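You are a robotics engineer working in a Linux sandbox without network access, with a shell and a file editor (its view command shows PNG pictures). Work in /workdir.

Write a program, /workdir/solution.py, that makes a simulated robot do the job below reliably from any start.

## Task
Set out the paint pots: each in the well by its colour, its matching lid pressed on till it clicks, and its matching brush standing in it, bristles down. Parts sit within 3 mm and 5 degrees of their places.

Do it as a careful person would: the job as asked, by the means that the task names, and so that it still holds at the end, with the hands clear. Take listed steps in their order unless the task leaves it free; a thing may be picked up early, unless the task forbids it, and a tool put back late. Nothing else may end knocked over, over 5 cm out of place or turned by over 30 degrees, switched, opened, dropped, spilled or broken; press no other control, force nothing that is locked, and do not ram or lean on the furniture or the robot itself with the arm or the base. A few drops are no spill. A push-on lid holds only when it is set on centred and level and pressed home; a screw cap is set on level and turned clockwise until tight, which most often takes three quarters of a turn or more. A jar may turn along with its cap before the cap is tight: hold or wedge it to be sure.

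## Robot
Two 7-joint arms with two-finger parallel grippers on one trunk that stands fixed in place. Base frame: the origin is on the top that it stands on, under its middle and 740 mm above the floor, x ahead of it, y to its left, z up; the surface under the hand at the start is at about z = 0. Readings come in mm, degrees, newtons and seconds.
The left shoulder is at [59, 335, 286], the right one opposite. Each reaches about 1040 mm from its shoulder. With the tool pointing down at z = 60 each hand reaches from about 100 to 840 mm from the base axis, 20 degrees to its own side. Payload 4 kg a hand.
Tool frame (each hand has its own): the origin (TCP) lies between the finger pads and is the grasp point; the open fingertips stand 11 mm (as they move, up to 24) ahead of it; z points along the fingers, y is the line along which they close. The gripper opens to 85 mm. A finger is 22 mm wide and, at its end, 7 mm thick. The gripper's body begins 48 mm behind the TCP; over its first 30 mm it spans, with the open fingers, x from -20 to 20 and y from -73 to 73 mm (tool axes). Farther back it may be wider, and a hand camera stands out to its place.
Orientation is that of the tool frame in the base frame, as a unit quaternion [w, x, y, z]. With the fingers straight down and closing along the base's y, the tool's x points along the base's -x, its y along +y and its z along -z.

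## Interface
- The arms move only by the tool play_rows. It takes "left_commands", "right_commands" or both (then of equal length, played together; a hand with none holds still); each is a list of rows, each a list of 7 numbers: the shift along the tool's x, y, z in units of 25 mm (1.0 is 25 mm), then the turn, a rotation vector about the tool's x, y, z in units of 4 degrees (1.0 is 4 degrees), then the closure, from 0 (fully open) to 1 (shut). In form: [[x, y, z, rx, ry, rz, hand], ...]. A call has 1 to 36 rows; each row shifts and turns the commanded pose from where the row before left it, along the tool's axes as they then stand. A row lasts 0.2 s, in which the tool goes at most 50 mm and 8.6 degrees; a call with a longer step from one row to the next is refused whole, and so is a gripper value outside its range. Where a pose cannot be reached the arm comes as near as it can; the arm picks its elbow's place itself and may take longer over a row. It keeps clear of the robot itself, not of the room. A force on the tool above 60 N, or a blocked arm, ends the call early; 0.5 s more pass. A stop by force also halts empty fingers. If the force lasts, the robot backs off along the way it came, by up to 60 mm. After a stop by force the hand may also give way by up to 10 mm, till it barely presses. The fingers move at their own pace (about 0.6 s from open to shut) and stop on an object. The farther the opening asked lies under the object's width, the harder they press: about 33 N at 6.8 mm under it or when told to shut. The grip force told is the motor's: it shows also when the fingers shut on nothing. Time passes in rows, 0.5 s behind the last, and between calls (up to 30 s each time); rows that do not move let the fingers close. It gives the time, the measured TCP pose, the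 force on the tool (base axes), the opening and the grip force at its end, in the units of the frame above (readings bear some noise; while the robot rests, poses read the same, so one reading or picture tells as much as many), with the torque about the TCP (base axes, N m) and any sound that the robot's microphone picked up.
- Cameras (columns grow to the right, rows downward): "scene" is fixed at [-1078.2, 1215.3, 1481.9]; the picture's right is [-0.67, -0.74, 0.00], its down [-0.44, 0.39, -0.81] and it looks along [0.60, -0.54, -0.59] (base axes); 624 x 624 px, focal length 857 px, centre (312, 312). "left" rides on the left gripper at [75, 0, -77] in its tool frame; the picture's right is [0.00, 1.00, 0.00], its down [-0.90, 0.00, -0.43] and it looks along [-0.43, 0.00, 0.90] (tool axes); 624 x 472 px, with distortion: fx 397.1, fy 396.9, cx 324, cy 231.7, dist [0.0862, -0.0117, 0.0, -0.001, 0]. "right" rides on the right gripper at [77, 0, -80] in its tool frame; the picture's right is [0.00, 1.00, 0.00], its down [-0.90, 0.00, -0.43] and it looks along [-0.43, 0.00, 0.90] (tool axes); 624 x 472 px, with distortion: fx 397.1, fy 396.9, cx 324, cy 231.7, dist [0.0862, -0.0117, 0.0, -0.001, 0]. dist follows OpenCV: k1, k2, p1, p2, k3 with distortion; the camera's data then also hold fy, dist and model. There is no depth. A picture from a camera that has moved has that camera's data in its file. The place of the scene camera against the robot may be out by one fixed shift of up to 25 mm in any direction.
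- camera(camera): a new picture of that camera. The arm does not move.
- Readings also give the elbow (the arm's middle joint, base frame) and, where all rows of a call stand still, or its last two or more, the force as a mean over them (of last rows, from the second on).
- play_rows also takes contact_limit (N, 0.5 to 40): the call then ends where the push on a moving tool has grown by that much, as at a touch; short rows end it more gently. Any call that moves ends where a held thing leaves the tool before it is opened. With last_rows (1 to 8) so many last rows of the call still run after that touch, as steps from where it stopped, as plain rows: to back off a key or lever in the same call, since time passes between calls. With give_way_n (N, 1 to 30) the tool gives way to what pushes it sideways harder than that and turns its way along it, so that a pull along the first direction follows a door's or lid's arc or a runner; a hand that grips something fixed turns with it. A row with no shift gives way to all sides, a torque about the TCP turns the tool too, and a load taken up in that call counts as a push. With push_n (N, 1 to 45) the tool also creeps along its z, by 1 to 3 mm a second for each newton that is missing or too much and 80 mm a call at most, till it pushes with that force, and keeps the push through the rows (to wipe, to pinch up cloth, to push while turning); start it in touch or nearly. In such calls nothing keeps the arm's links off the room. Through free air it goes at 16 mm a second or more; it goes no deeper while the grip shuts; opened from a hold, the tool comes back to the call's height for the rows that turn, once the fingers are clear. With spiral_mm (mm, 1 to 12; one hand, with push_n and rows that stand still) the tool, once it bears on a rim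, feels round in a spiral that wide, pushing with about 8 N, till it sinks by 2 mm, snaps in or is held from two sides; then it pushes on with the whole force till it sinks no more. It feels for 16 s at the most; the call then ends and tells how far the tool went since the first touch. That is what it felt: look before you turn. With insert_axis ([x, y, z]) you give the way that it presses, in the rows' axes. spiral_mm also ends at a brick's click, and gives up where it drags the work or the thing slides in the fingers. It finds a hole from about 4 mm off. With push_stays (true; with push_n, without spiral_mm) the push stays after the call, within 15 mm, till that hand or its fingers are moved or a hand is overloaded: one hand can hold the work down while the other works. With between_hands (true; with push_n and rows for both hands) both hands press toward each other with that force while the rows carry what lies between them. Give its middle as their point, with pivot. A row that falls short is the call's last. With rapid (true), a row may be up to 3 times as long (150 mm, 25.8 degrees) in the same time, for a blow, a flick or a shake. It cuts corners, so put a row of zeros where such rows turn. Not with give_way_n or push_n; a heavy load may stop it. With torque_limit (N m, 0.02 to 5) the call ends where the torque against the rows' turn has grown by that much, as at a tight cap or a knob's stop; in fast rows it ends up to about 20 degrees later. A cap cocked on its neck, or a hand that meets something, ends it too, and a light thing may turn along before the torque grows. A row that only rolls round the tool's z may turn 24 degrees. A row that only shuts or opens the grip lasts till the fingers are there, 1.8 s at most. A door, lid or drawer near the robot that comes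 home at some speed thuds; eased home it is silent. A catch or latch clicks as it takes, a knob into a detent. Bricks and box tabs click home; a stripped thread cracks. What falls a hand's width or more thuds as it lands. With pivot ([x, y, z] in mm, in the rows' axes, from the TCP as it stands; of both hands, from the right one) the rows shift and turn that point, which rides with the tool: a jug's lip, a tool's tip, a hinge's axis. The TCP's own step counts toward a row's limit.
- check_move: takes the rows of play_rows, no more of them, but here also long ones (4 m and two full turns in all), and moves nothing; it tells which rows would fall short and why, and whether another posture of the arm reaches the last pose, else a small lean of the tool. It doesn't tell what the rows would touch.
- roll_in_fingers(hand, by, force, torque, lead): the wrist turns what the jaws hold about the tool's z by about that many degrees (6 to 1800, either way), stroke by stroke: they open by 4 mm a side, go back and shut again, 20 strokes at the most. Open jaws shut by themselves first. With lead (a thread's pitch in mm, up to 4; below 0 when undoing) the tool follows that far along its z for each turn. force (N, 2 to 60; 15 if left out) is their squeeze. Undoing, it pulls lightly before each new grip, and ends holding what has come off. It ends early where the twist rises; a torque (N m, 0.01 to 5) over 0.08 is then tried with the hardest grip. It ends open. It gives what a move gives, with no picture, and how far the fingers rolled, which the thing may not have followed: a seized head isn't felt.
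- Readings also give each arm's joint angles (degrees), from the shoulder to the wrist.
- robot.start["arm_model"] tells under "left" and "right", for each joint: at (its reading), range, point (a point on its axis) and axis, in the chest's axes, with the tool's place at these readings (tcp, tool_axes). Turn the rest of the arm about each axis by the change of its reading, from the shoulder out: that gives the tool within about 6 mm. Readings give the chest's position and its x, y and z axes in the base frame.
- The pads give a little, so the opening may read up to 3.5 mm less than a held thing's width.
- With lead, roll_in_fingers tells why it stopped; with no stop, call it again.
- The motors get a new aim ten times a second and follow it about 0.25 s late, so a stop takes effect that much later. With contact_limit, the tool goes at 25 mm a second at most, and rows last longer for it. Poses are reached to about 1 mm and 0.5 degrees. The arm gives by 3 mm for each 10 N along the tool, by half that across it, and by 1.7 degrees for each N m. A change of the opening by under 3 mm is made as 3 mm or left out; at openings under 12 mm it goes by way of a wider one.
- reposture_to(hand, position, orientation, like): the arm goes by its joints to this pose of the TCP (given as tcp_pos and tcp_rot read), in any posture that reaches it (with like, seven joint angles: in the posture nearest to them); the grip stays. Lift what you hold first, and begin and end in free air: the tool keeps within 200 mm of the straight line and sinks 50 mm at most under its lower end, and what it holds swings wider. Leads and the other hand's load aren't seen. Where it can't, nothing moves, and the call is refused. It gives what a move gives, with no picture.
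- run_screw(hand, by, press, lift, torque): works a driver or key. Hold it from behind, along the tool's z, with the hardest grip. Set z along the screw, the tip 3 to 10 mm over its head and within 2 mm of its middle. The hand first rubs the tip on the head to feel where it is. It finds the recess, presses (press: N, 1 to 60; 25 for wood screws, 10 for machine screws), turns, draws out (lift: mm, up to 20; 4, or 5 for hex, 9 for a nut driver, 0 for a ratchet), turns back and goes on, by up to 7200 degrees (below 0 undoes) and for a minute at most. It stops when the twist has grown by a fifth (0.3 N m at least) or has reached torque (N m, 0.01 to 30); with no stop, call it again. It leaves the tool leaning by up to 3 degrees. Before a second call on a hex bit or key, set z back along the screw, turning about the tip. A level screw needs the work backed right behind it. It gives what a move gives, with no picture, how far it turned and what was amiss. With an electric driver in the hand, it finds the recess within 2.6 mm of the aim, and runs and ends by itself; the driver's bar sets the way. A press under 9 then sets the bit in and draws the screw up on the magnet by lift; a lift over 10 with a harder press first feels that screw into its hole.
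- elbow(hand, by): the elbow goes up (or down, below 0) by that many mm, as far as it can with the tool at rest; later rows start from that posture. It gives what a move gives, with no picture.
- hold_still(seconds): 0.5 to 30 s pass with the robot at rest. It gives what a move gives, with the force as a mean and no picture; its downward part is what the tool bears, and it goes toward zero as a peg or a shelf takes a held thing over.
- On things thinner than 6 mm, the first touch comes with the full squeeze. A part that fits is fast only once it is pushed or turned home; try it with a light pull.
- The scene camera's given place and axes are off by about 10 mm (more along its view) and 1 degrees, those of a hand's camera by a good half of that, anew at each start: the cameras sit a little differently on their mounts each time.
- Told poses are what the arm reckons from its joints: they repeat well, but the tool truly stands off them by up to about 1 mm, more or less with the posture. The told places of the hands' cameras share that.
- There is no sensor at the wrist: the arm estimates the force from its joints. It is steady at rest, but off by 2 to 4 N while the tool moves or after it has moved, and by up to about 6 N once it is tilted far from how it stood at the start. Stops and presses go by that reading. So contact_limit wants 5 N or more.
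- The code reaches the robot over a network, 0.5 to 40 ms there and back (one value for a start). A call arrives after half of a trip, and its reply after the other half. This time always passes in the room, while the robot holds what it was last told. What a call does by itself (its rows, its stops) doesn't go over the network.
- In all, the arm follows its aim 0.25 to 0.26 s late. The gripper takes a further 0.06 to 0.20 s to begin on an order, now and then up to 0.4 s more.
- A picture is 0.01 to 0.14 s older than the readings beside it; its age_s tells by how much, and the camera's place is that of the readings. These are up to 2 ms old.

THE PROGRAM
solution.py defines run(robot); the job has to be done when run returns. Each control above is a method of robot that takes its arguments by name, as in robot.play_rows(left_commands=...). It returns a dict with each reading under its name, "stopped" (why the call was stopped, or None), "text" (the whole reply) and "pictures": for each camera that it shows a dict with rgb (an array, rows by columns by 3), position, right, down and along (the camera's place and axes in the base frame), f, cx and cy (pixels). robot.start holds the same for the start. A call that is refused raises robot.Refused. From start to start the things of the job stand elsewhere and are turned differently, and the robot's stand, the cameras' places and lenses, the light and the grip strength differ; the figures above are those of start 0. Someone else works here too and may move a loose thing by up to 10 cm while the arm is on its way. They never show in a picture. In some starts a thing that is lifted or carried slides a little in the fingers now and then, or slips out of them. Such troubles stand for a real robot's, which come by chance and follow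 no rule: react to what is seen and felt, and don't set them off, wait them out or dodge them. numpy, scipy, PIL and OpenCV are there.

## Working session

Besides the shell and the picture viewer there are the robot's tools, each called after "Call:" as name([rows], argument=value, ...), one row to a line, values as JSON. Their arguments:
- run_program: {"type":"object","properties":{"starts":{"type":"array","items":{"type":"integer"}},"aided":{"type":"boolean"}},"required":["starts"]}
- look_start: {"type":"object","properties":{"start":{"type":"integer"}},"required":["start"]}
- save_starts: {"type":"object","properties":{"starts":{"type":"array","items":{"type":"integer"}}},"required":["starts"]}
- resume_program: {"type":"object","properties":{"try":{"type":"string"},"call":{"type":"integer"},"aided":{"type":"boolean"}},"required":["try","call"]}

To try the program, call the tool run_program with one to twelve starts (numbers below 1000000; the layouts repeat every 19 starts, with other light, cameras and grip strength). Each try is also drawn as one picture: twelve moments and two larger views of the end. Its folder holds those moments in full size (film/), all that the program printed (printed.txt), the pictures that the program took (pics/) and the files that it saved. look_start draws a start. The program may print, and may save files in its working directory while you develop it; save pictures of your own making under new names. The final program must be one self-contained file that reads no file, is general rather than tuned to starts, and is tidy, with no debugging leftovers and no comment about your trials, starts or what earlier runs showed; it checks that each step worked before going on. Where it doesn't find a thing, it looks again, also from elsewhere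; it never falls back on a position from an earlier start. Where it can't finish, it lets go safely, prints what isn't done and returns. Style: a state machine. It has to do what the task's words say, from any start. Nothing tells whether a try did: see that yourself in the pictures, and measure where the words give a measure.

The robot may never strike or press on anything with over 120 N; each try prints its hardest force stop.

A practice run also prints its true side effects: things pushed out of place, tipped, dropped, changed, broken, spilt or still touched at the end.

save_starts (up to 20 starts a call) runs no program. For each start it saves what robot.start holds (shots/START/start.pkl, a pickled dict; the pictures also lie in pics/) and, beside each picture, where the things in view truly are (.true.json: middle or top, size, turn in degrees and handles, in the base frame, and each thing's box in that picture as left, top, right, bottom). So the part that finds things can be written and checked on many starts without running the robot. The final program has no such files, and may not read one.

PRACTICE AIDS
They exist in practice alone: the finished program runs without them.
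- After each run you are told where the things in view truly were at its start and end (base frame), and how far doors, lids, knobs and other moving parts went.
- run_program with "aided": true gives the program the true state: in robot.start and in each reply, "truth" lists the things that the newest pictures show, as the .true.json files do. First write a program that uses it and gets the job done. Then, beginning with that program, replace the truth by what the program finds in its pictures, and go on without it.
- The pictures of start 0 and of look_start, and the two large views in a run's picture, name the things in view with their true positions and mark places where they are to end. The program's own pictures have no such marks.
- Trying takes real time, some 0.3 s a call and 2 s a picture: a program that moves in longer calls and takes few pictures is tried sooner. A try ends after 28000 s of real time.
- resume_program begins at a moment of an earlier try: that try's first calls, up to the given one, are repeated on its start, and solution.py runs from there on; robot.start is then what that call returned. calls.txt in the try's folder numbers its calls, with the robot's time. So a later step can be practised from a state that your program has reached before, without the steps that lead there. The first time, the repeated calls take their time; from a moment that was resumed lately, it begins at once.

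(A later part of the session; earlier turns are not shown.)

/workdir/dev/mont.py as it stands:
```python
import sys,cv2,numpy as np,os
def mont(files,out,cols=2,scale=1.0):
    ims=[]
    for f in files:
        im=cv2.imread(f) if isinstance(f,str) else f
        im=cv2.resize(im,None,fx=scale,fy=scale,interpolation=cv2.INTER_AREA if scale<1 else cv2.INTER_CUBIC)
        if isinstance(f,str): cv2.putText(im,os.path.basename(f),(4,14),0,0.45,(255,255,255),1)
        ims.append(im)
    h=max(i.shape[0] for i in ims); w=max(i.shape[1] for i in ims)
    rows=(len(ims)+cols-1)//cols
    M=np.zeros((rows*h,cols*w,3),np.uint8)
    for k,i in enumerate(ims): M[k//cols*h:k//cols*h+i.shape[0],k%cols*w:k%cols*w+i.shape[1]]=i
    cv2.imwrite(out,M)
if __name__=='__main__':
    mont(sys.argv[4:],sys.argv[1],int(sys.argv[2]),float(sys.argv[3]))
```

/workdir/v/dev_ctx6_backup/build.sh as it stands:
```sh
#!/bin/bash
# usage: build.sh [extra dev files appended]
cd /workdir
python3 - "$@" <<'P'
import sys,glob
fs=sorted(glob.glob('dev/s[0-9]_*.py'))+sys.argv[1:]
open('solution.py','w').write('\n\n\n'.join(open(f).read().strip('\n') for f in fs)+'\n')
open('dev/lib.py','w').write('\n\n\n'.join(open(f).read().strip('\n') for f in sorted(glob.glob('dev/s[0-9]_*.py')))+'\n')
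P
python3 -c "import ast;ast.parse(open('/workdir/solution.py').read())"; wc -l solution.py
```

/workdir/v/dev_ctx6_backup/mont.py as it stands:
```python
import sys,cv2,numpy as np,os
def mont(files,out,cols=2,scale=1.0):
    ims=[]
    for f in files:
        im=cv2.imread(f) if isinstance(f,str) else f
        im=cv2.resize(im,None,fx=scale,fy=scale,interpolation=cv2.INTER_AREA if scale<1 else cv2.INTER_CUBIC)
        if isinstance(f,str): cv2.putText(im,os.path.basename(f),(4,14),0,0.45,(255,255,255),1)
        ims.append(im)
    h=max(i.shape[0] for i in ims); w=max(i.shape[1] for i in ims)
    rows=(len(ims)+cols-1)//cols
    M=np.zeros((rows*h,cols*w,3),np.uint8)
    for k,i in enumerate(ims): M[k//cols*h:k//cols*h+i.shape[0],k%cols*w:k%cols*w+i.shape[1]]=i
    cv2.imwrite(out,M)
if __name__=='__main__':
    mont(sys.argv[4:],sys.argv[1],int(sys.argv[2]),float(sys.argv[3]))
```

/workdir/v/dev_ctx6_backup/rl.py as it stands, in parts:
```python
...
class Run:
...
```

View /workdir/runs/027_start1018/film.png

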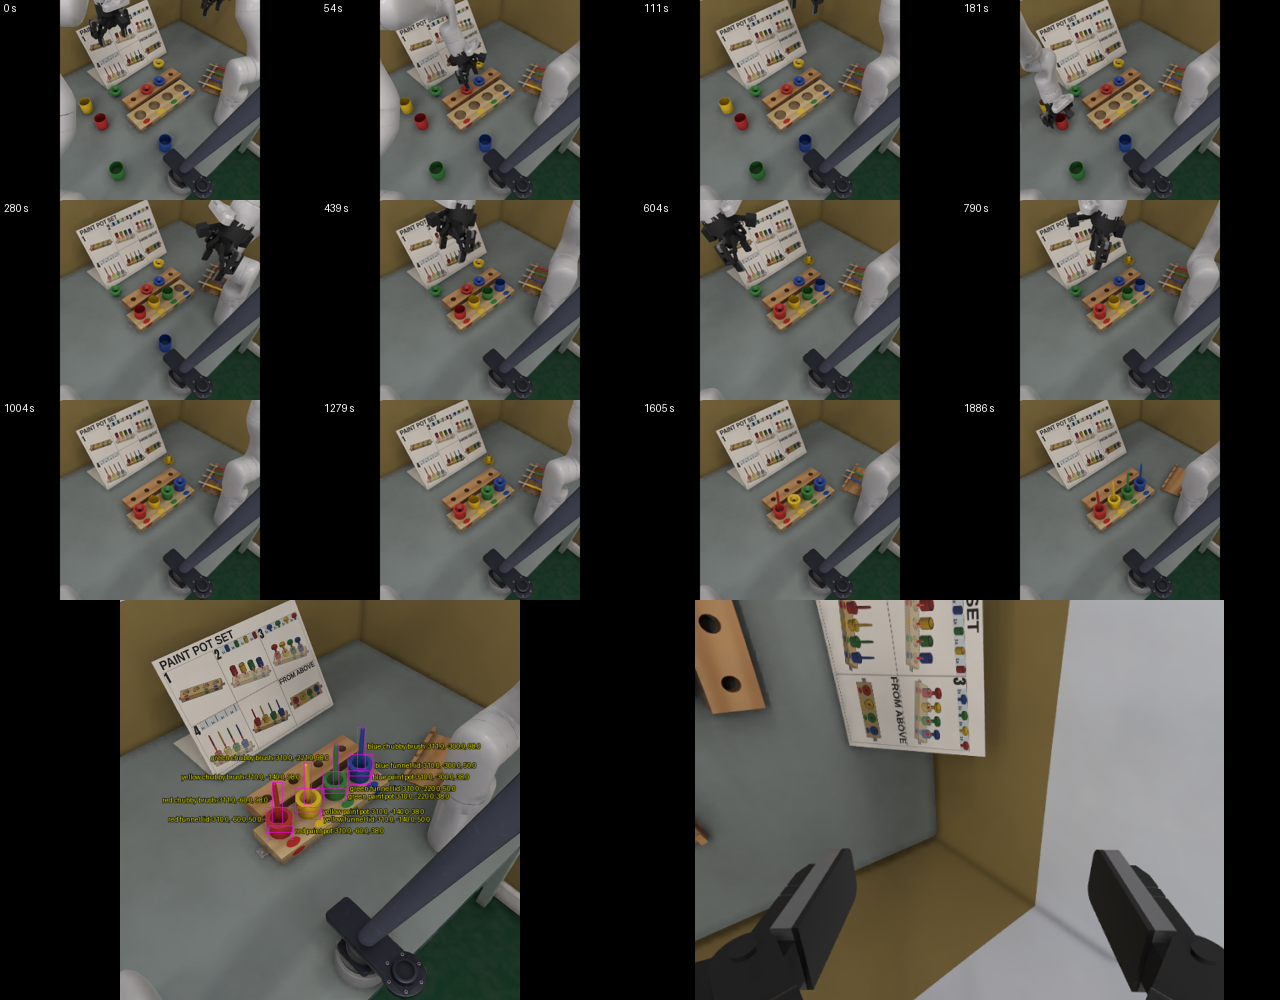

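```bash
cd /workdir/runs/027_start1018/pics; python3 /workdir/dev/mont.py /workdir/pics/m1018a.png 4 0.55 374_right.png 379_right.png 435_right.png 439_right.png 442_right.png 445_right.png 647_left.png 695_right.png 698_right.png 701_right.png 771_left.png 779_left.png 789_left.png 792_left.png 796_left.png 804_right.png 813_right.png 824_left.png 834_left.png 843_left.png
```

```text
(no output)
```

View /workdir/pics/m1018a.png

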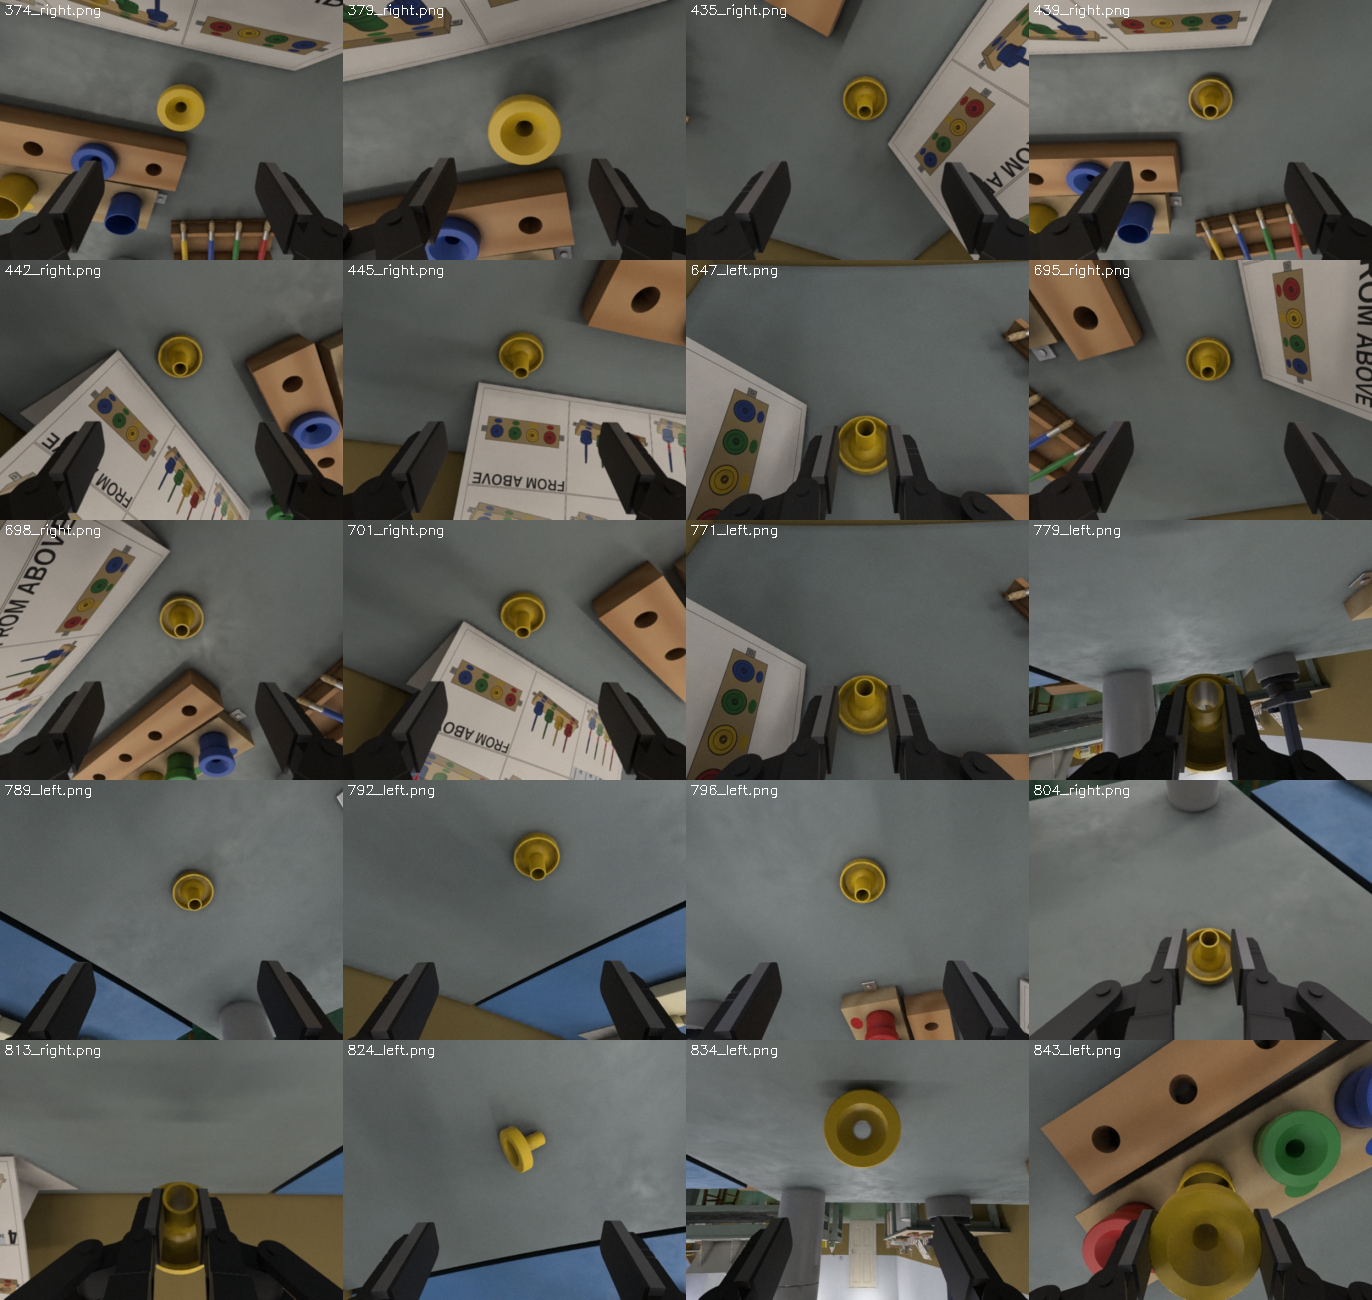

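```bash
cd /workdir; cat dev/dbg.py dev/res.py dev/x2.py dev/snap.py dev/sm.py; dev/build.sh dev/dbg.py
```

```text
# ---- development logging only
import pickle,time,traceback,sys
_LOG=open('log.txt','w'); _shots=[]; _job=[None]
def L(*a): print(*a,file=_LOG,flush=True)
np.set_printoptions(precision=1,suppress=True,linewidth=200)
_NAME={'pot':'paint pot','lid':'funnel lid','brush':'chubby brush'}
_truth={}
def _tr(r):
    for t in (r.get('truth') or []):
        if isinstance(t,dict) and 'name' in t: _truth[t['name']]=t
def _wrap(cls,name,after):
    f=getattr(cls,name)
    def g(self,*a,**k):
        r=f(self,*a,**k); after(self,r,*a,**k); return r
    setattr(cls,name,g)
_n=[0]
def _call(self,r,control,**k):
    _n[0]+=1; R=self.readings; h=k.get('hand') or ('left' if 'left_commands' in k else 'right' if 'right_commands' in k else None)
    if control=='hold_still': return
    extra=[l for l in R['text'].split('\n') if any(w in l for w in ('heard','reach','felt','spiral','sank','slid','left the'))]
    L(f"  #{_n[0]} t{R['clock']:.0f} {control[:4]} {h[0]}",{a:b for a,b in k.items() if a in('contact_limit','push_n','spiral_mm','give_way_n')} or '',self.pose(h)[0],'F',self.force(h),'w',self.opening(h),R[h+'_grip_force'],R['stopped'] or '',*extra)
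_wrap(Body,'call',_call)
class _Rob:
    def __init__(s,r): s.r=r; s.start=r.start; s.Refused=r.Refused
    def __getattr__(s,n): return getattr(s.r,n)
    def camera(s,camera):
        r=s.r.camera(camera=camera); _n[0]+=1; _truth.clear(); _tr(r); s.last=r; return r
def _pic(self,p,hand):
    p.n=_n[0]; _shots.append(dict(n=p.n,hand=hand,shot=self.robot.last['pictures'][hand],pose=(p.tcp,p.tool),opening=p.opening,error=p.camera.error.copy(),grey=p.camera.grey,truth=dict(_truth),angles={h:self.angles(h) for h in HANDS}))
    _shots[-1]['shot']={k:v for k,v in _shots[-1]['shot'].items() if k!='rgb'}
    p.truth=dict(_truth)
_wrap(Body,'picture',_pic)
_measure=measure; _mlog=[]
def measure(key,pose,pictures,*a,**k):
    r=_measure(key,pose,pictures,*a,**k); who=sys._getframe(1).f_code.co_name
    up=[sys._getframe(i).f_code.co_name for i in (2,3)]
    if 'map' not in up and pictures and (r[1]>.5 or who not in('locate','inspect','seated')) and not (who=='locate' and 'search' in up and r[1]<.65):
        t=pictures[-1].truth.get(key[1]+' '+_NAME[key[0]])
        L(f'   {who} {key} pics',[p.n for p in pictures],'at',r[0].centre,'ax',np.round(r[0].axis*57.3,1),'moved',r[0].centre-pose.centre,f'{angle(r[0].axis,pose.axis):.1f} score {r[1]:.2f}',*(['ERR',r[0].centre-t['centre'],'tilt',t['tilt']] if t else []))
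        _mlog.append((who,key,pose,r,[(p.n,p.position) for p in pictures]))
    return r
_register=register
def register(p,*a):
    r=_register(p,*a); L('   register',p.n,r); return r
_sc=shows_change
def shows_change(p,s):
    r=_sc(p,s)
    if r: L('   CHANGE in',p.n)
    return r
_snaps=[]; _RESUME=None
def _enc(o):
    if isinstance(o,(Pose,Plan,Reach,Hold,Scene,Camera)): return ('@',type(o).__name__,_enc(dict(o.__dict__)))
    if isinstance(o,np.ndarray): return o.copy()
    if isinstance(o,(Counter,set)): return o.copy()
    if isinstance(o,(list,tuple)): return type(o)(_enc(x) for x in o)
    if isinstance(o,dict): return {k:_enc(v) for k,v in o.items()}
    return o
def _dec(o):
    if isinstance(o,tuple) and len(o)==3 and isinstance(o[0],str) and o[0]=='@':
        r=object.__new__(globals()[o[1]]); r.__dict__.update(_dec(o[2])); return r
    if isinstance(o,Counter): return o
    if isinstance(o,(list,tuple)): return type(o)(_dec(x) for x in o)
    if isinstance(o,dict): return {k:_dec(v) for k,v in o.items()}
    return o
def _snap(j,state):
    b=j.body
    return dict(n=_n[0],state=state,key=j.key,clock=b.readings['clock'],job=_enc({k:v for k,v in j.__dict__.items() if k not in('body','views','survey','visits')}),
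                body=_enc({k:v for k,v in b.__dict__.items() if k in('aim','goal','load','cameras','clicked')}),readings={k:v for k,v in b.readings.items() if k not in('pictures','truth')})
for _s in State:
    if _s is not State.END:
        def _mk(f,n):
            def g(self):
                L(n.upper(),self.key if n not in('choose',) else '',f'cpu {time.process_time():.0f}')
                _snaps.append(_snap(self,n))
                try: r=f(self)
                except Setback as e: L('  SETBACK',e); raise
                if n=='calibrate': L(self.scene.tray,[c.error for c in self.body.cameras.values()])
                if n=='map': L(self.scene.table.ravel(),self.scene.block,self.scene.rest,self.scene.leaflet,{k[1][0]+k[0]:(np.round(p.centre).tolist(),int(p.tilt())) for k,p in self.scene.parts.items() if k not in self.scene.done})
                if n=='find' and r is State.PICK: p=self.plan; L('   plan',p.hand,p.hold.along,p.hold.depth,'lean',np.round(np.degrees(np.arctan2(p.held.axis[0],-p.held.axis[2]))),'cost',round(p.cost,1),'to',p.target.centre)
                return r
            return g
        setattr(Job,_s.name.lower(),_mk(getattr(Job,_s.name.lower()),_s.name.lower()))
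def _main(job): job.run()
def run(robot):
    rob=_Rob(robot)
    if _RESUME:
        import base64,zlib
        s=pickle.loads(zlib.decompress(base64.b64decode(_RESUME))); rob.start={**s['readings'],**robot.start}; _n[0]=s['n']
        L('RESUME',s['state'],s['key'],s['clock'],robot.start.get('clock'))
    job=_job[0]=Job(rob)
    if _RESUME:
        job.__dict__.update(_dec(s['job'])); job.body.__dict__.update(_dec(s['body'])); job.body.scene=job.scene
        job.calibrate=lambda: (job.__dict__.pop('calibrate'),State[s['state'].upper()])[1]
    try: _main(job)
    finally:
        def plain(o):
            if isinstance(o,Pose): return {'centre':o.centre,'axis':o.axis}
            if isinstance(o,(list,tuple)): return type(o)(plain(x) for x in o)
            if isinstance(o,dict): return {k:plain(v) for k,v in o.items()}
            return o
        pickle.dump(plain(dict(shots=_shots,mlog=_mlog,scene=job.scene.__dict__)),open('dbg.pkl','wb')); pickle.dump(_snaps,open('snaps.pkl','wb'))
_lg=Body.let_go
def _let(self,hand,opening):
    _lg(self,hand,opening); j=_job[0]
    if j.key[0]=='brush':
        r=self.robot.hold_still(seconds=0.5); _n[0]+=1; T={t.get('name'):t for t in r.get('truth') or []}
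        t,p=T.get(j.key[1]+' chubby brush'),T.get(j.key[1]+' funnel lid')
        if t and p: L('   AFTER','stand' if opening==52 else 'release',f"{int(t['centre'][0]-p['centre'][0])},{int(t['centre'][1]-p['centre'][1])}t{t['tilt']}")
Body.let_go=_let

_tr0=turned_round
def turned_round(pose,pictures,solids):
    r=_tr0(pose,pictures,solids); who=sys._getframe(3).f_code.co_name
    if r>0 and who!='locate': L(f'   TURNED {who} {r:.2f}',[p.n for p in pictures])
    return r
_RESUME='eJzVWHt8FNW93ySbDSEBQSi1XB6jiIYrbLO72U0i4IzEMlxiAkKBCIRkdneS2c1kZzMzSxKIgg8CoaNAGaukV8Ui1dxWpBYlepEZtLwaQQRahHurvEJ5KI8r8igg95w5ZzabByT3wh90Ppmdk/N7/87ve85vZr71peL7Lcb1lJqmxIXUvI/ilURJZmRWVZJE1ifMZkVVSShjq1Ul0StGJE5VrF4+wqq1YMLHC74ylaaWSS54KQlBwatCTYmSjw0BFXEU4JpsjOG0VRYZoKhfKFIerrYX+QSRtZdHeDnAiAYhtQiaDEmyGPHJ6nIga3ACV0J+xLJczbUsUHPivOpCdZKalhuXm7BA5fooiX65OsxCkfiSLLVuEaImKHGj1Pz8/PHXwWX85Fpk1VuXc89aauDSl4slqnvv4d8X15Tom39IHbFnXpOmAjII1IiLu5v7EbTG/TjW1mAgvfOezxbet72Kqn8+5bfFXwf0t4pfa1hz+RxpSFtFVpJvIrzc1v/uKfk8tWHB6yOnF8zTk9mtuUM/dlCGcBLPMiU8ezP5gZO+7O554xnq2p732NImQX/skmv7C0/bkHyizHh5tgPp+Nz4WkOeQOudrxsPfRFlPIsXof+pOVhPJcvzElw0zsb1UmySj+EZEeSXG9A6wxzRPr853ZCNWTqokklgFUtFlg2pXA431iQ9hkm2amBHqGxNoxAtQWT9rQizECGiJIYZUTa8UxLCAkjWZBBbqmKdKEio0Gyg5GSxozyYWRyZXa/+uVSi1JGu6tfP5enXjWsMit7KVAWkmwhbOrzOGusfWahyT3IToEPcDJi/whvrqVt+7tg1r0S9vfrQGF8N08oJzn8r9nO7ZH/ft+OyHbMkiq+Z/dasmrLbaN/WJftDx638hf9JiXqlIdE2YqN4u+wrCXzAj4uiUx86LATy3245BytupQZui/1bqIHbYv8WauA22E/s4vo/H0w7NKhWotas73WwcUK+3uC+lDxPKOjUPvv+d3GPX3pU21VQS5Ys9ZPndm3sc/n6mRj7XVt/z46cZWV+iZp7qeesi68x+s7GE+/WP9O5/fGv+n+1NxwmL/6KffHD958h59r+9IeVrex3bf15J/nS9BkS5RnyovVjrkz/XO95eUBV5/bf/aiyt/83C8kJfdK8if3D5IrDdw31t9iPKFa/AI79JcD6Vq6BW8zx3F+5Zm46V8/N5c5zjUuhk1bgJigTxRrmmRDawuHA6BU4JuQHZ4cYKOVkwMEJvN/gGAcHRpPB8EKoVM3tB05/Nixz6vhToHQUq08A5y9NnkUVAY6ygB8Qc1OUJKkiwrJzWNBDKElCmA0FoDgBdwwrxxrqO00XUuqhzIKLM37dXSzXs1rrcl27wdyyrOEAbDlSlcRJLOPjjAC7hQUpIAeE0E2OopyKVd0eHBKgpiWfaBiz5Gl9zolN7o+TxkbPMbbDcyw3ATUD497Oe/Plp5adJkOb1r6U8qPdZNJdtaMu+T/Qan93fMD+b3eTAx4RLhW7vtUqMH3vA7ubNo7TRtUhuoblcd/EGe3ijZ0tOHLx6qA3AtS+HqP5d6fP06tPrlk5tnoWcjbVkC5iQqV8h04nISVZVa8cdr7wVK7+6n8P/o5f4aLqjtT33yJYKM/eHcczzxRR//gulLL61L/ov7ZNeFXcOI4adrifnHBkMjJi4wMlMmwrupzQA/3Wprx3vRCJ90DinTspjX6nvPmRXH2oO++e3u87qefqfXOXD7tKejKvdDtGFVNZhb+8qPUeqPdd97MzZYnjqC1f3Pfq0S3IyWBvUFSo71n5R3H2ZH0nifoeUCY2mRFLYXv4/9xY53UO7E421hjv1NP+d9bM7oXbtURGCvhZtQ7ydAc8wRTwoyRVBuQQK0lqvpJUEin3wrRB+Pl4UO9gIeD+0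AB2iEaufinoXsUAoCspPoHnWR8sffBfUo4QCcks7D5hyNNz4zge3HPBbTQaufFcPRg3gLsR3Cvw3F/BuBnc58GdlBsXWWD0m7CNLZfUYEUcfOcJSuCRGycZtKQw6NwlNkqEpizAlAWYsmBTllhTQdmQBpYswJIFWLIASxZkqTvomANekYHVtgjshl7BX406ViZQjnY4ni0BGxU1BW0mRr6AtGItFRgecgQXwFTfcKHov9SvW79wNhV8bOjWaYpM5a2dH+L2P4cW+CaYf6dGLz7jf5DMG8bp/bf9XXt92+rpowLN5OGJr5fDLarp82Zv6CcDtOINYtEnM4eQv1146MreZQnai+Qru0cGmrVuUx/uA+WgnVrVcPvGTq47uWrM6L48dbb31tWLX6vSqx75uqGimenUyTGNF446M8+QdOKGJ0+Wb9GGeuO7fZq8SWtacmRa3rQG7a2RNTN+LR3XVvXs2/28epRcT/zHsmsVTdob4kOZe/52RPuC7HE0897j2EmQVF5g/NGk5iOvE7vYo2y//4nCUaNbNv26eau2Za/L6BRKj+dc3X/t+pnopr8+rzL8uTRNw1CCfiX5mHJWZKSW9U5VbDnGHCoS8O5U3emrSAF2bTp6zn8Sv8Wxoih0tCHbkHT688f2BRd7kvSfH21Ov/i749qRFG3ogRnHtIKlOxeuzt+sNSwdu3J7323anrjek65HDkT3ACN7qcEPEE6CjTctAeQarnJqKn5OQXud1qGo6d9XpcMfamwYSO2pPRH8c1ayvnryntLZFQ9QA4J7L3w8fr92pHbpL5vKPiUnnH4teTd3MNp8BHmgti6idBNZxg9OefSumCTJQjgM8JivWGW2SlYLpiVYLMZHjIcJh8PhsWd1h5gskn3hInD2PkzMcHkcdsdwwuXMsmcOJzwut91R2MIjCjLgGZFud7pdw4l0u8cDeMG/Hnc2/NfpdmNm+CeIPhZwO+1uwOOwu4zfTMxQzjIhooUlw2NQnZnGI8uDuSrFgAQsCyLoYwAfsOAy7KUjc6ayUjEAwhSLjMbnYSILON1CMB0BUmgyKARCMoFONKDUYfjndNrToU4wznTDDKTD+LMy7FngNzuaBJb3CpUwBdlZkN/lyoYMnkwP5DA6t5hcOp0Z9gyg25XtgtE7Mlz29FiuaDZdrkxoMNvlRtF5cJAukzsmnSOwoygRUY5W+YQ8TiNDGQaX02OytUmosZKQ0YHWMRpEm4zC3LUQTF+cLrsHT7fJ6Qh3BsyhM9MOQ3HCHDmcHrsTrm6mUVhGYt2ZLQkxM+vwZNvB6o7IyDYK0ePOsmdjHsKwIhEM/IJCMIQcEUME4xUiMiFzLCELAv+gRMwhhBJYyI50mKgRTnc6NOLjWEkmzP4ShW6sMnQTFEy2yQI7SEAGZWGkGf0UDofFB8aOthPmbGFhB58HU2PBpRaqaTQ1e9kKcNXTlPwLg4emnvvyM3DtYGO4QWEY3NouxwMnqvb+QJPN8HntPK0191v4UHzqeJrc9cSpBYMaJ7GgRYsFHLJiRVsQrZ3/zFBOa1cMay5W6d0OWIYIuSO8al/30RW0tr77aDikyS/oNX3nHBrHKne3Bxk8xceWwEu5qw3SVNrc/bGt2NpAti5h93QPHpAH8YCatMXQSpPHStCAmuLCiZqKDLJKDBQNfXrBfCwdGYXCpRYQOKk9WoESZYdPRVx6lYrZGWS/FXt0Ef6yjBPXEptp8luY8Se+obU1jUbyQa527ofrwSo9W+MUuWUxo9uDQ9D2mKtwd3s44hU3ZTakff/JkpnDaO3DFUbFsEqfDqAZk+xebQEK1igTyZrm2q2EnotTQY1EnLRuM/NepOAsOf6IF2CiuRKPz8fpSonBLsoti1dAf/oPuNCffxnH3LM1BlG8ODqaNAdUxVfmMrcAEvIalYPfcaNRRwcsJEdn2/G1JrfjY1klGbTJReWCn+VjelU4imdQHVBUOkII9bMf4PoPpvUHxyyZmfb9pzRFd0OLRRHRYn3DgCcorVKMokQRJJ41I9HZg7hm8cDwUC8yKxkP2BvzUmYQlJfojFcvpPAsHtyAF3gZhjVieknlmzbklWigFyejcjTIEyQcrny8g3xTpR/gWgrPwHzebxAuDbI0ESsvmYr5xMsxymu+wbU55jssLaXFKJ9/CXtEPo75JA+qnBuQmflmkOhzN46xfVVoZ2OCIA/dt6u5+NE6mjxlu6COlZ5tHSN5eHP5zH/8/gCt7dvhfrug+hGa/Lvt/r/9tP9KRD66LruglzcfzF79cMhv/r2K1jahXQSRj5PN2wf2PUprRw9GLly79zpNPpdy8Kvdi3ZiaXP2OLV+fkb5Fpqc6M3bfa7hKiLnNPxr+hQnQ5PjPYdPDcgZ0eI5q9gkHrydGlHWoYtVEsC+p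rbJDi5Y3fIZ3jGT4TlaFIs6UyutjT1re6Hxo620hi0bbkRno6gz/enUy4j5uQs21fHxFovhXPbmQRBgNDXCRFNerXkYNAOcpV2g9WEAVOB8AjNuPONF68wGrUjPHYyyYI8WF6MQ028AsQdQ6LqM4dCq/KiZ2Xjflr7EVgIIk4jsx5HqYh+cyuqZMQiMPGaehCbWqgbFYGjOnzC5ZilWXrkoxvacbVh5lBwcgmyzwX4tEUZxFR2QsQDT/mv34P85+uJimvzmi/U/Ljj8k9YRajt6TrXeszxCaxt6bvz6TfIYrZ2+yF5bfOAjVF0HP91+uulKP5o8WehbxKrv0lrT7ytS33vpJJI+CSuzVxOA8crLyWUfKjT5wX++svXws49icL/3A8DvFSD99qafb19wto1tjLaYGo6WbnAwitAEV/Bes3znNGFI1Zi93kQdCQWHtGSlBVQurFuLxXZ0NgqqVpgz94HobCyoIoodnl5db5fRnhCtvxmoaFjlp//HthvpkYqxHgGjALeILa8oiC9hjYFh0KSiVpbWrn1inKes2cu0kdAtuCcid5oN2C54JIffZJUB+FWXCIQIEbjpIdKMHMCP6sNU5VnoqaGJEEJRtwkfB89kP+GtJhiJKI/4OPisBDcjlbH+kQanTygvB1oAG2hdWCIEtPMBVjIVAWsgfD4QYodD4RJGJIzv9PCfqKFS0EwqA9v7iBJ8Jzvp+mdw0vHP4KT7TnQykWMZ0a8qVpmLgEdbGLnuQBi19dF95/kYidj/Fxdu/a8='
# dev only: lets one pot, one lid and one brush fall on the way
_x={}
_leg=Body.leg
def _legx(self,hand,angles,position,axes):
    if not _x:
        _x['rng']=r=np.random.default_rng(int(abs(self.robot.start['right_tcp_pos'][0]*10+self.robot.start['left_tcp_pos'][1]*100)))
        _x['todo']={(k,COLOURS[r.integers(4)]) for k in KINDS}
    if self.load[hand] and self.load[hand][0] in _x['todo']:
        key=self.load[hand][0]; _x['todo'].discard(key); f=np.clip(_x['rng'].uniform(-.2,1.1),0,1)
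        q=self.angles(hand)+f*(angles-self.angles(hand)); t,R,_,_=self.arms[hand].forward(q[None])
        if f>0: _leg(self,hand,q,t[0],R[0])
        a=self.aim[hand]; self.grip(hand,85); self.call('hold_still',seconds=2); self.grip(hand,a)
        T={t.get('name'):t for t in self.readings.get('truth') or []}.get(key[1]+' '+_NAME[key[0]])
        L('   AFTER DROP',key[1][0]+key[0]+f'@{f:.1f}:'+(f"{T['centre']}t{T['tilt']}".replace(' ','').replace('.0','') if T else '?'))
        raise Setback('sabotage')
    return _leg(self,hand,angles,position,axes)
Body.leg=_legx
# snap.py RUN            list snapshots;  snap.py RUN n [state]  write dev/res.py for resuming at call n
import sys,glob,pickle,zlib,base64
d=sorted(glob.glob('/workdir/runs/'+sys.argv[1]+'*'))[-1]; S=pickle.load(open(d+'/snaps.pkl','rb'))
if len(sys.argv)==2: print(' | '.join(f"{s['n']} {s['state']} {s['key'][1][0]+s['key'][0] if s['key'] else ''}" for s in S if s['state'] in('find','release','lay','recover','review')))
else:
    s=[s for s in S if s['n']==int(sys.argv[2]) and (len(sys.argv)<4 or s['state']==sys.argv[3])][-1]
    open('/workdir/dev/res.py','w').write('_RESUME='+repr(base64.b64encode(zlib.compress(pickle.dumps(s))).decode())+'\n')
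    print(d,s['n'],s['state'],s['key'],s['clock']); print([l.strip() for l in open(d+'/calls.txt') if abs(int(l.split()[0])-s['n'])<2])
# sm.py RUNPREFIX : compact summary of each run's log
import sys,glob,re
for d in sorted(sum((glob.glob('/workdir/runs/'+a+'*') for a in sys.argv[1:]),[])):
    try: T=open(d+'/log.txt').read().split('\n')
    except OSError: continue
    n=int(d.split('start')[1]); o=[]; key=''
    for i,l in enumerate(T):
        m=re.match(r"([A-Z]+) \('(\w+)', '(\w)",l)
        if m: key=m[3]+m[2]
        if l.startswith(('MAP','SEARCH','LAY')): o.append(l.split()[0])
        if 'SETBACK' in l: o.append(f'[{i+1} {key}:{l[10:50]}]')
        if 'AFTER' in l: o.append(('~' if 'stand' in l else key[:2]+':')+l.split()[-1])
        if 'left the' in l and 'play' in l and 'w 4' not in l or 'spiral' in l: o.append(f'<{i+1} {key} '+('spiral' if 'spiral' in l else 'left')+'>')
        if 'TURNED' in l: o.append(f'<{i+1} {l.strip()[:22]}>')
        if 'thud' in l: o.append(f'<{i+1} thud>')
        m=re.search(r'inspect.*moved \[(.*?)\] ([\d.]+) score ([\d.]+)',l)
        if m and float(m[3])>.7 and (max(abs(float(x)) for x in m[1].split())>4.5 or float(m[2])>4): o.append(f'<{i+1} {key} slid {m[1].split()} {m[2]}>'.replace("'",''))
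    print(d.split('/')[-1],f'L{n%19}',*o)
2074 solution.py
```

Call:
run_program(starts=[1011,1018], aided=true)

```text
start 1011: the program ran to its end; ended at 1260 s after 819 calls; force stops 0; side effects: none; picture: runs/028_start1011/film.png
truly, at the start (base frame, mm): red paint pot middle [354.0, 84.0, 30.0], turned -99.0 degrees; red chubby brush middle [293.0, -577.0, 24.0], turned -118.0 degrees; yellow paint pot middle [225.0, 301.0, 30.0], turned 85.0 degrees; yellow chubby brush middle [363.0, -445.0, 24.0], turned -118.0 degrees; green paint pot middle [55.0, 194.0, 30.0], turned 141.0 degrees; green chubby brush middle [316.0, -533.0, 24.0], turned -118.0 degrees; blue paint pot middle [166.0, -54.0, 30.0], turned 145.0 degrees; blue chubby brush middle [339.0, -491.0, 24.0], turned -118.0 degrees; red funnel lid middle [452.0, -91.0, 29.0], turned -90.0 degrees; yellow funnel lid middle [451.0, -251.0, 29.0], turned -90.0 degrees; green funnel lid middle [446.0, 62.0, 20.0], turned -136.0 degrees; blue funnel lid middle [451.0, -171.0, 29.0], turned -90.0 degrees; lid block middle [451.0, -131.0, 19.0], turned -90.0 degrees; brush rest middle [328.0, -512.0, 13.0], turned -118.0 degrees; leaflet middle [653.0, -198.0, 133.0], turned -94.0 degrees
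truly, at the end (base frame, mm): red paint pot middle [310.0, -60.0, 38.0], turned -94.0 degrees; red chubby brush middle [310.0, -61.0, 98.0], turned -121.0 degrees; yellow paint pot middle [310.0, -140.0, 38.0], turned 114.0 degrees; yellow chubby brush middle [311.0, -140.0, 98.0], turned -67.0 degrees; green paint pot middle [310.0, -220.0, 38.0], turned 22.0 degrees; green chubby brush middle [308.0, -221.0, 98.0], turned -108.0 degrees; blue paint pot middle [310.0, -300.0, 38.0], turned 86.0 degrees; blue chubby brush middle [309.0, -301.0, 98.0], turned 160.0 degrees; red funnel lid middle [310.0, -60.0, 50.0], turned -91.0 degrees; yellow funnel lid middle [310.0, -140.0, 50.0], turned -41.0 degrees; green funnel lid middle [310.0, -220.0, 50.0], turned 21.0 degrees; blue funnel lid middle [310.0, -300.0, 50.0], turned -90.0 degrees
something on the table has moved
pick green brush: the fingers met something on their way to it
pick green brush: the fingers met something on their way to it
All four paint pots are set out.

start 1018: the program ran to its end; ended at 1022 s after 653 calls; force stops 0; side effects: none; picture: runs/028_start1018/film.png
truly, at the start (base frame, mm): red paint pot middle [389.0, 86.0, 30.0], turned -88.0 degrees; red chubby brush middle [253.0, -572.0, 24.0], turned -72.0 degrees; yellow paint pot middle [511.0, 90.0, 30.0], turned 50.0 degrees; yellow chubby brush middle [206.0, -430.0, 24.0], turned -72.0 degrees; green paint pot middle [167.0, 157.0, 30.0], turned -115.0 degrees; green chubby brush middle [237.0, -525.0, 24.0], turned -72.0 degrees; blue paint pot middle [135.0, -45.0, 30.0], turned 104.0 degrees; blue chubby brush middle [222.0, -479.0, 24.0], turned -72.0 degrees; red funnel lid middle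 [396.0, -167.0, 29.0], turned -88.0 degrees; yellow funnel lid middle [505.0, -339.0, 23.0], turned 0.0 degrees; green funnel lid middle [494.0, -58.0, 23.0], turned 175.0 degrees; blue funnel lid middle [398.0, -247.0, 29.0], turned -88.0 degrees; brush rest middle [230.0, -502.0, 13.0], turned -72.0 degrees; lid block middle [397.0, -207.0, 19.0], turned -88.0 degrees; leaflet middle [660.0, -249.0, 133.0], turned -87.0 degrees
truly, at the end (base frame, mm): red paint pot middle [310.0, -60.0, 38.0], turned -107.0 degrees; red chubby brush middle [309.0, -61.0, 98.0], turned -133.0 degrees; yellow paint pot middle [310.0, -140.0, 38.0], turned 52.0 degrees; yellow chubby brush middle [311.0, -140.0, 98.0], turned -107.0 degrees; green paint pot middle [310.0, -220.0, 38.0], turned -115.0 degrees; green chubby brush middle [309.0, -221.0, 98.0], turned -112.0 degrees; blue paint pot middle [310.0, -300.0, 38.0], turned 124.0 degrees; blue chubby brush middle [311.0, -300.0, 98.0], turned -165.0 degrees; red funnel lid middle [310.0, -60.0, 50.0], turned -48.0 degrees; yellow funnel lid middle [310.0, -140.0, 50.0], turned 72.0 degrees; green funnel lid middle [310.0, -220.0, 50.0], turned 176.0 degrees; blue funnel lid middle [310.0, -300.0, 50.0], turned -98.0 degrees
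something on the table has moved
All four paint pots are set out.
```

```bash
cd /workdir; python3 dev/sm.py 028; grep -n "fingers met" -B14 runs/028_start1011/log.txt | cut -c1-230 | head -50; grep -n "FIND ('lid', 'yellow')" -A16 runs/028_start1018/log.txt | cut -c1-230
```

```text
028_start1011 L4 MAP MAP rb:-4,1t4 ~0,-1t0 yb:1,0t1 gb:9,-309t90 [528 gbrush:the fingers met something on their way t] MAP gb:15,-297t90 [570 gbrush:the fingers met something on their way t] MAP gb:2,4t4 ~-2,-1t0 bb:4,0t3 ~-3,3t2 ~-1,-1t1
028_start1018 L11 MAP MAP rb:-1,-1t1 yb:1,1t1 gb:1,4t3 ~-1,-3t2 ~-1,-1t1 bb:4,2t3 ~1,0t0
514-   locate ('brush', 'green') pics [528] at [ 313. -532.   24.] ax [-50.1  27.9   0.7] moved [ 0.5 -0.5 -1.1] 0.4 score 0.92 ERR [-3.  1. -0.] tilt 90
515-   locate ('brush', 'green') pics [528] at [ 271.7 -509.7   23.9] ax [ 50.5 -27.1   0.3] moved [-1.7 -0.2 -0.1] 1.8 score 0.58 ERR [-44.3  23.3  -0.1] tilt 90
516-   plan right 22 -21 lean -75.0 cost 4.6 to [ 308.2 -219.6   98. ]
517-PICK ('brush', 'green') cpu 43
518-  #529 t837 repo r  [ 262.4 -541.   125.8] F [ 0.9  2.5 -3.7] w 85.1 0.0 
519-  #530 t838 play r  [ 263.1 -542.1  125.9] F [ 1.   2.8 -3.6] w 32.3 0.0 
520-   pick ('brush', 'green') pics [528, 532] at [ 314.5 -531.6   25.3] ax [-50.2  27.7   0.1] moved [1.5 0.4 1.3] 0.2 score 0.92 ERR [-1.5  1.4  1.3] tilt 90
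521-  #533 t841 play r  [ 264.2 -541.    78.9] F [ 1.3  1.9 -3.1] w 32.3 0.0 
522-  #534 t843 play r {'contact_limit': 6} [ 275.1 -533.3   59.9] F [-0.1  2.6 -2.6] w 32.3 0.1 stopped in row 7 (right hand): the force on the tool changed by as much as was asked; the commanded pose now lies on the row's line, 
523-  #535 t844 play r {'contact_limit': 6} [ 275.1 -533.7   59.9] F [ 0.2  2.5 -2.7] w 32.3 0.1 stopped in row 2 (right hand): the force on the tool changed by as much as was asked; the commanded pose now lies on the row's line, 
524-  #536 t844 play r  [ 275.1 -533.7   59.9] F [ 0.3  2.5 -2.6] w 32.3 0.1 
525-  #537 t845 play r  [ 254.1 -547.6   96.7] F [ 0.8  1.9 -4.1] w 32.3 0.0 
526-  #538 t846 play r  [ 254.7 -548.   126.4] F [ 0.4  0.9 -3.1] w 32.3 0.0 
527-   AFTER release 9,-309t90
528:  SETBACK the fingers met something on their way to it
--
556-   locate ('brush', 'green') pics [592, 589] at [ 317.1 -527.4   25.3] ax [-50.4  27.2   0.1] moved [0.6 1.3 1.3] 0.4 score 0.91 ERR [-1.9  1.6  1.3] tilt 90
557-   locate ('brush', 'green') pics [589, 592] at [ 276.3 -505.4   26.4] ax [ 50.6 -26.9   0.1] moved [-1.7  2.   2.4] 2.0 score 0.61 ERR [-42.7  23.6   2.4] tilt 90
558-   plan right 22 -21 lean -75.0 cost 4.7 to [ 308.2 -219.6   98. ]
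559-PICK ('brush', 'green') cpu 49
560-  #593 t934 repo r  [ 266.3 -538.6  126.7] F [ 1.2  1.1 -3.1] w 85.1 0.0 
561-  #594 t935 play r  [ 267.3 -537.9  126.4] F [ 1.1  0.9 -2.8] w 31.7 0.1 
562-   pick ('brush', 'green') pics [589, 592, 596] at [ 317.6 -527.5   25.5] ax [-50.4  27.2   0. ] moved [ 0.5 -0.1  1.5] 0.0 score 0.91 ERR [-1.4  1.5  1.5] tilt 90
563-  #597 t937 play r  [ 267.1 -537.8   78.4] F [ 1.2  1.7 -2.3] w 31.7 0.0 
564-  #598 t939 play r {'contact_limit': 6} [ 278.  -530.5   59.8] F [ 1.3  2.2 -1.4] w 31.7 0.0 stopped in row 7 (right hand): the force on the tool changed by as much as was asked; the commanded pose now lies on the row's line, 
565-  #599 t940 play r {'contact_limit': 6} [ 277.5 -530.6   59.8] F [ 1.5  1.5 -2.3] w 31.7 0.1 stopped in row 2 (right hand): the force on the tool changed by as much as was asked; the commanded pose now lies on the row's line, 
566-  #600 t941 play r  [ 277.6 -530.6   59.8] F [ 1.4  1.6 -2.2] w 31.7 0.1 
567-  #601 t942 play r  [ 256.7 -546.    96.9] F [ 1.1  1.7 -3. ] w 31.7 0.1 
568-  #602 t943 play r  [ 256.3 -546.3  126.4] F [ 0.5  1.6 -4.1] w 31.7 0.0 
569-   AFTER release 15,-297t90
570:  SETBACK the fingers met something on their way to it
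238:FIND ('lid', 'yellow') cpu 28
239-  #278 t453 repo r  [ 527.5 -315.1  197.3] F [ 0.9  0.9 -0.5] w 42.2 0.1 
240-  #279 t455 play r  [ 527.4 -314.9  197.3] F [ 0.9  1.  -0.4] w 85.1 0.0 
241-   locate ('lid', 'yellow') pics [281] at [ 506.5 -337.6   24.5] ax [ 0.3 -0.2 57.3] moved [0.4 0.6 1.4] 0.4 score 0.85 ERR [1.5 1.4 1.5] tilt 0
242-   plan right 16 -4 lean 0.0 cost 1.4 to [ 310.2 -139.7   50.5]
243-PICK ('lid', 'yellow') cpu 29
244-  #282 t460 repo r  [ 506.7 -337.4  107.5] F [ 2.2 -2.6  0.1] w 85.1 0.0 
245-  #283 t461 play r  [ 506.8 -337.3  107.4] F [ 2.1 -2.5  0.1] w 76.2 0.0 
246-   pick ('lid', 'yellow') pics [281, 285] at [ 506.6 -338.1   23.9] ax [ 0.1  0.  57.3] moved [ 0.1 -0.5  1.4] 0.1 score 0.75 ERR [1.6 0.9 0.9] tilt 0
247-  #286 t463 play r  [ 506.1 -338.6   87.6] F [ 1.2 -0.2  0.8] w 76.2 0.1 
248-  #287 t465 play r {'contact_limit': 6} [ 506.2 -338.1   42. ] F [ 1.2 -2.1  1.2] w 76.2 0.1 
249-  #288 t467 play r  [ 506.6 -337.8   43.4] F [-0.1 -1.5  3. ] w 53.6 13.8 
250-  #289 t469 play r  [ 506.6 -338.3  137.7] F [ 1.2 -1.3 -2.1] w 53.3 13.1 
251-CARRY ('lid', 'yellow') cpu 29
252-  #290 t471 repo r  [ 309.9 -139.6  136.9] F [ 2.4 -0.4 -0.5] w 53.3 13.1 
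253-   register 292 [-1.1 -0.2 -0.2]
254-   inspect ('lid', 'yellow') pics [292] at [ 310.1 -139.8  118. ] ax [-0.1 -0.3 57.3] moved [ 0.1 -0.2  2. ] 0.4 score 0.92 ERR [1.1 1.2 2. ] tilt 0
```

```bash
cd /workdir/dev; grep -n "^\[.*\] \[" ../runs/028_start1011/log.txt | cut -c1-330; cat > t43.py <<'P'
from rl import *
r=Run('028_start1011')
last={}
for n,s in r.shots.items():
    for k,t in s['truth'].items():
        if ('brush' in k) and n<700:
            v=(tuple(t['centre']),t.get('turn',t.get('turned')))
            if last.get(k)!=v: print(n,k,t if k not in last and 'rest' in k else v)
            last[k]=v
print(list(r.shots)[-70:])
P
python3 t43.py | head -60;  grep -n "FIND ('brush', 'green')" -A14 ../runs/028_start1011/log.txt | tail -16 | cut -c1-200
```

```text
22:[ 308.4 -179.6   -0.3] [array([ 5.6, -0.6, -3.1, -0.5, -0. , -0.1]), array([-2.3,  5.1, -3.9,  0. , -0.1,  0.6])]
40:[ -64.  792. -780.  420.] [ 449.2 -130.8   -0.9] [ 321.8 -510.4  -28.5] [ 555.1 -191.7   -4.9] {'rpot': ([352.0, 84.0, 30.0], 0), 'ypot': ([225.0, 302.0, 29.0], 0), 'gpot': ([54.0, 194.0, 30.0], 0), 'bpot': ([164.0, -53.0, 30.0], 0), 'rlid': ([449.0, -91.0, 29.0], 0), 'glid': ([444.0, 63.0, 20.0], 59), 'blid': ([447.0, -171.0
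69:[ -60.  788. -776.  420.] [ 449.4 -130.6   -0.9] [ 322.1 -510.   -28.6] [ 554.4 -190.5   -4.8] {'rpot': ([383.0, 4.0, 30.0], 0), 'ypot': ([225.0, 302.0, 29.0], 0), 'gpot': ([55.0, 195.0, 30.0], 0), 'bpot': ([164.0, -53.0, 30.0], 0), 'rlid': ([450.0, -90.0, 31.0], 0), 'glid': ([444.0, 63.0, 20.0], 59), 'blid': ([447.0, -171.0,
550:[ -64.  788. -776.  420.] [ 448.4 -130.8   -0.9] [ 324.5 -505.4  -28. ] [ 554.2 -190.8   -4.8] {'gbrush': ([315.0, -527.0, 25.0], 89), 'bbrush': ([338.0, -485.0, 25.0], 89)}
591:[ -64.  792. -780.  420.] [ 447.8 -131.    -0.9] [ 329.5 -493.3  -24.8] [ 554.3 -191.2   -4.8] {'gbrush': ([321.0, -516.0, 24.0], 89), 'bbrush': ([342.0, -472.0, 24.0], 89)}
7 red chubby brush ((293.0, -577.0, 24.0), None)
7 yellow chubby brush ((363.0, -445.0, 24.0), None)
7 green chubby brush ((316.0, -533.0, 24.0), None)
7 blue chubby brush ((339.0, -491.0, 24.0), None)
13 brush rest {'name': 'brush rest', 'centre': [328.0, -512.0, 13.0], 'size': [200.0, 110.0, 26.0], 'yaw': -118.0, 'tilt': 0, 'foot_top_z': [0.0, 26.0]}
427 red chubby brush ((310.0, -61.0, 169.0), None)
434 red chubby brush ((309.0, -60.0, 164.0), None)
449 red chubby brush ((306.0, -59.0, 98.0), None)
471 red chubby brush ((310.0, -61.0, 98.0), None)
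497 yellow chubby brush ((309.0, -140.0, 171.0), None)
497 blue chubby brush ((339.0, -490.0, 24.0), None)
504 yellow chubby brush ((310.0, -140.0, 164.0), None)
517 yellow chubby brush ((311.0, -140.0, 98.0), None)
544 green chubby brush ((319.0, -529.0, 24.0), None)
544 blue chubby brush ((342.0, -486.0, 24.0), None)
547 brush rest ((330.0, -508.0, 13.0), None)
608 green chubby brush ((325.0, -517.0, 24.0), None)
608 blue chubby brush ((345.0, -473.0, 24.0), None)
611 brush rest ((335.0, -495.0, 13.0), None)
669 green chubby brush ((308.0, -222.0, 170.0), None)
676 green chubby brush ((308.0, -221.0, 164.0), None)
691 green chubby brush ((312.0, -216.0, 98.0), None)
[501, 504, 506, 517, 523, 528, 532, 544, 547, 550, 553, 556, 559, 564, 567, 570, 573, 576, 579, 583, 586, 589, 592, 596, 608, 611, 614, 617, 620, 623, 627, 630, 633, 636, 639, 642, 646, 649, 652, 655, 659, 669, 671, 673, 676, 678, 691, 695, 699, 712, 716, 720, 724, 735, 737, 739, 742, 744, 759, 763, 767, 780, 784, 788, 801, 805, 809, 812, 815, 818]
--
593:FIND ('brush', 'green') cpu 54
594-  #650 t1015 repo r  [ 337.1 -487.4  198.1] F [ 0.   0.4 -1.7] w 84.8 0.0 
595-   locate ('brush', 'green') pics [652] at [ 322.4 -516.7   23.8] ax [-51.7  24.7   0.8] moved [ 0.9 -1.1 -0.3] 0.6 score 0.92 ERR [-2.6  0.3 -0.2] tilt 90
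596-   locate ('brush', 'green') pics [652] at [ 280.5 -497.2   23.6] ax [ 52.  -24.1   0.4] moved [-1.5  0.9 -0.4] 0.9 score 0.58 ERR [-44.5  19.8  -0.4] tilt 90
597-  #653 t1022 repo r  [ 339.2 -542.1  197.6] F [ 1.  -0.3 -2. ] w 84.8 0.1 
598-   locate ('brush', 'green') pics [655, 652] at [ 323.1 -515.2   25.2] ax [-51.9  24.4   0.1] moved [0.7 1.5 1.2] 0.4 score 0.92 ERR [-1.9  1.8  1.2] tilt 90
599-   plan right 22 -21 lean -75.0 cost 4.5 to [ 308.2 -219.6   98. ]
600-PICK ('brush', 'green') cpu 55
601-  #656 t1030 repo r  [ 277.1 -522.5  125.5] F [ 1.2  0.5 -2.6] w 84.8 0.0 
602-  #657 t1031 play r  [ 277.1 -522.5  125.4] F [ 1.2  0.5 -2.5] w 32.3 0.1 
603-   pick ('brush', 'green') pics [652, 655, 659] at [ 323.5 -515.3   25.1] ax [-51.9  24.3   0.1] moved [ 0.5 -0.1  1.1] 0.1 score 0.94 ERR [-1.5  1.7  1.1] tilt 90
604-  #660 t1034 play r  [ 276.8 -522.7   81.8] F [ 0.7  1.  -3.5] w 32.3 0.0 
605-  #661 t1037 play r {'contact_limit': 6} [ 295.  -511.8   42.5] F [ 1.2  0.9 -3.2] w 32.3 0.0 
606-  #662 t1038 play r  [ 295.  -511.8   42.5] F [ 1.2  1.  -3.1] w 10.9 35.1 
607-  #663 t1040 play r  [ 294.8 -512.1  122.5] F [ 1.3  1.6 -3.9] w 10.9 35.1 
```

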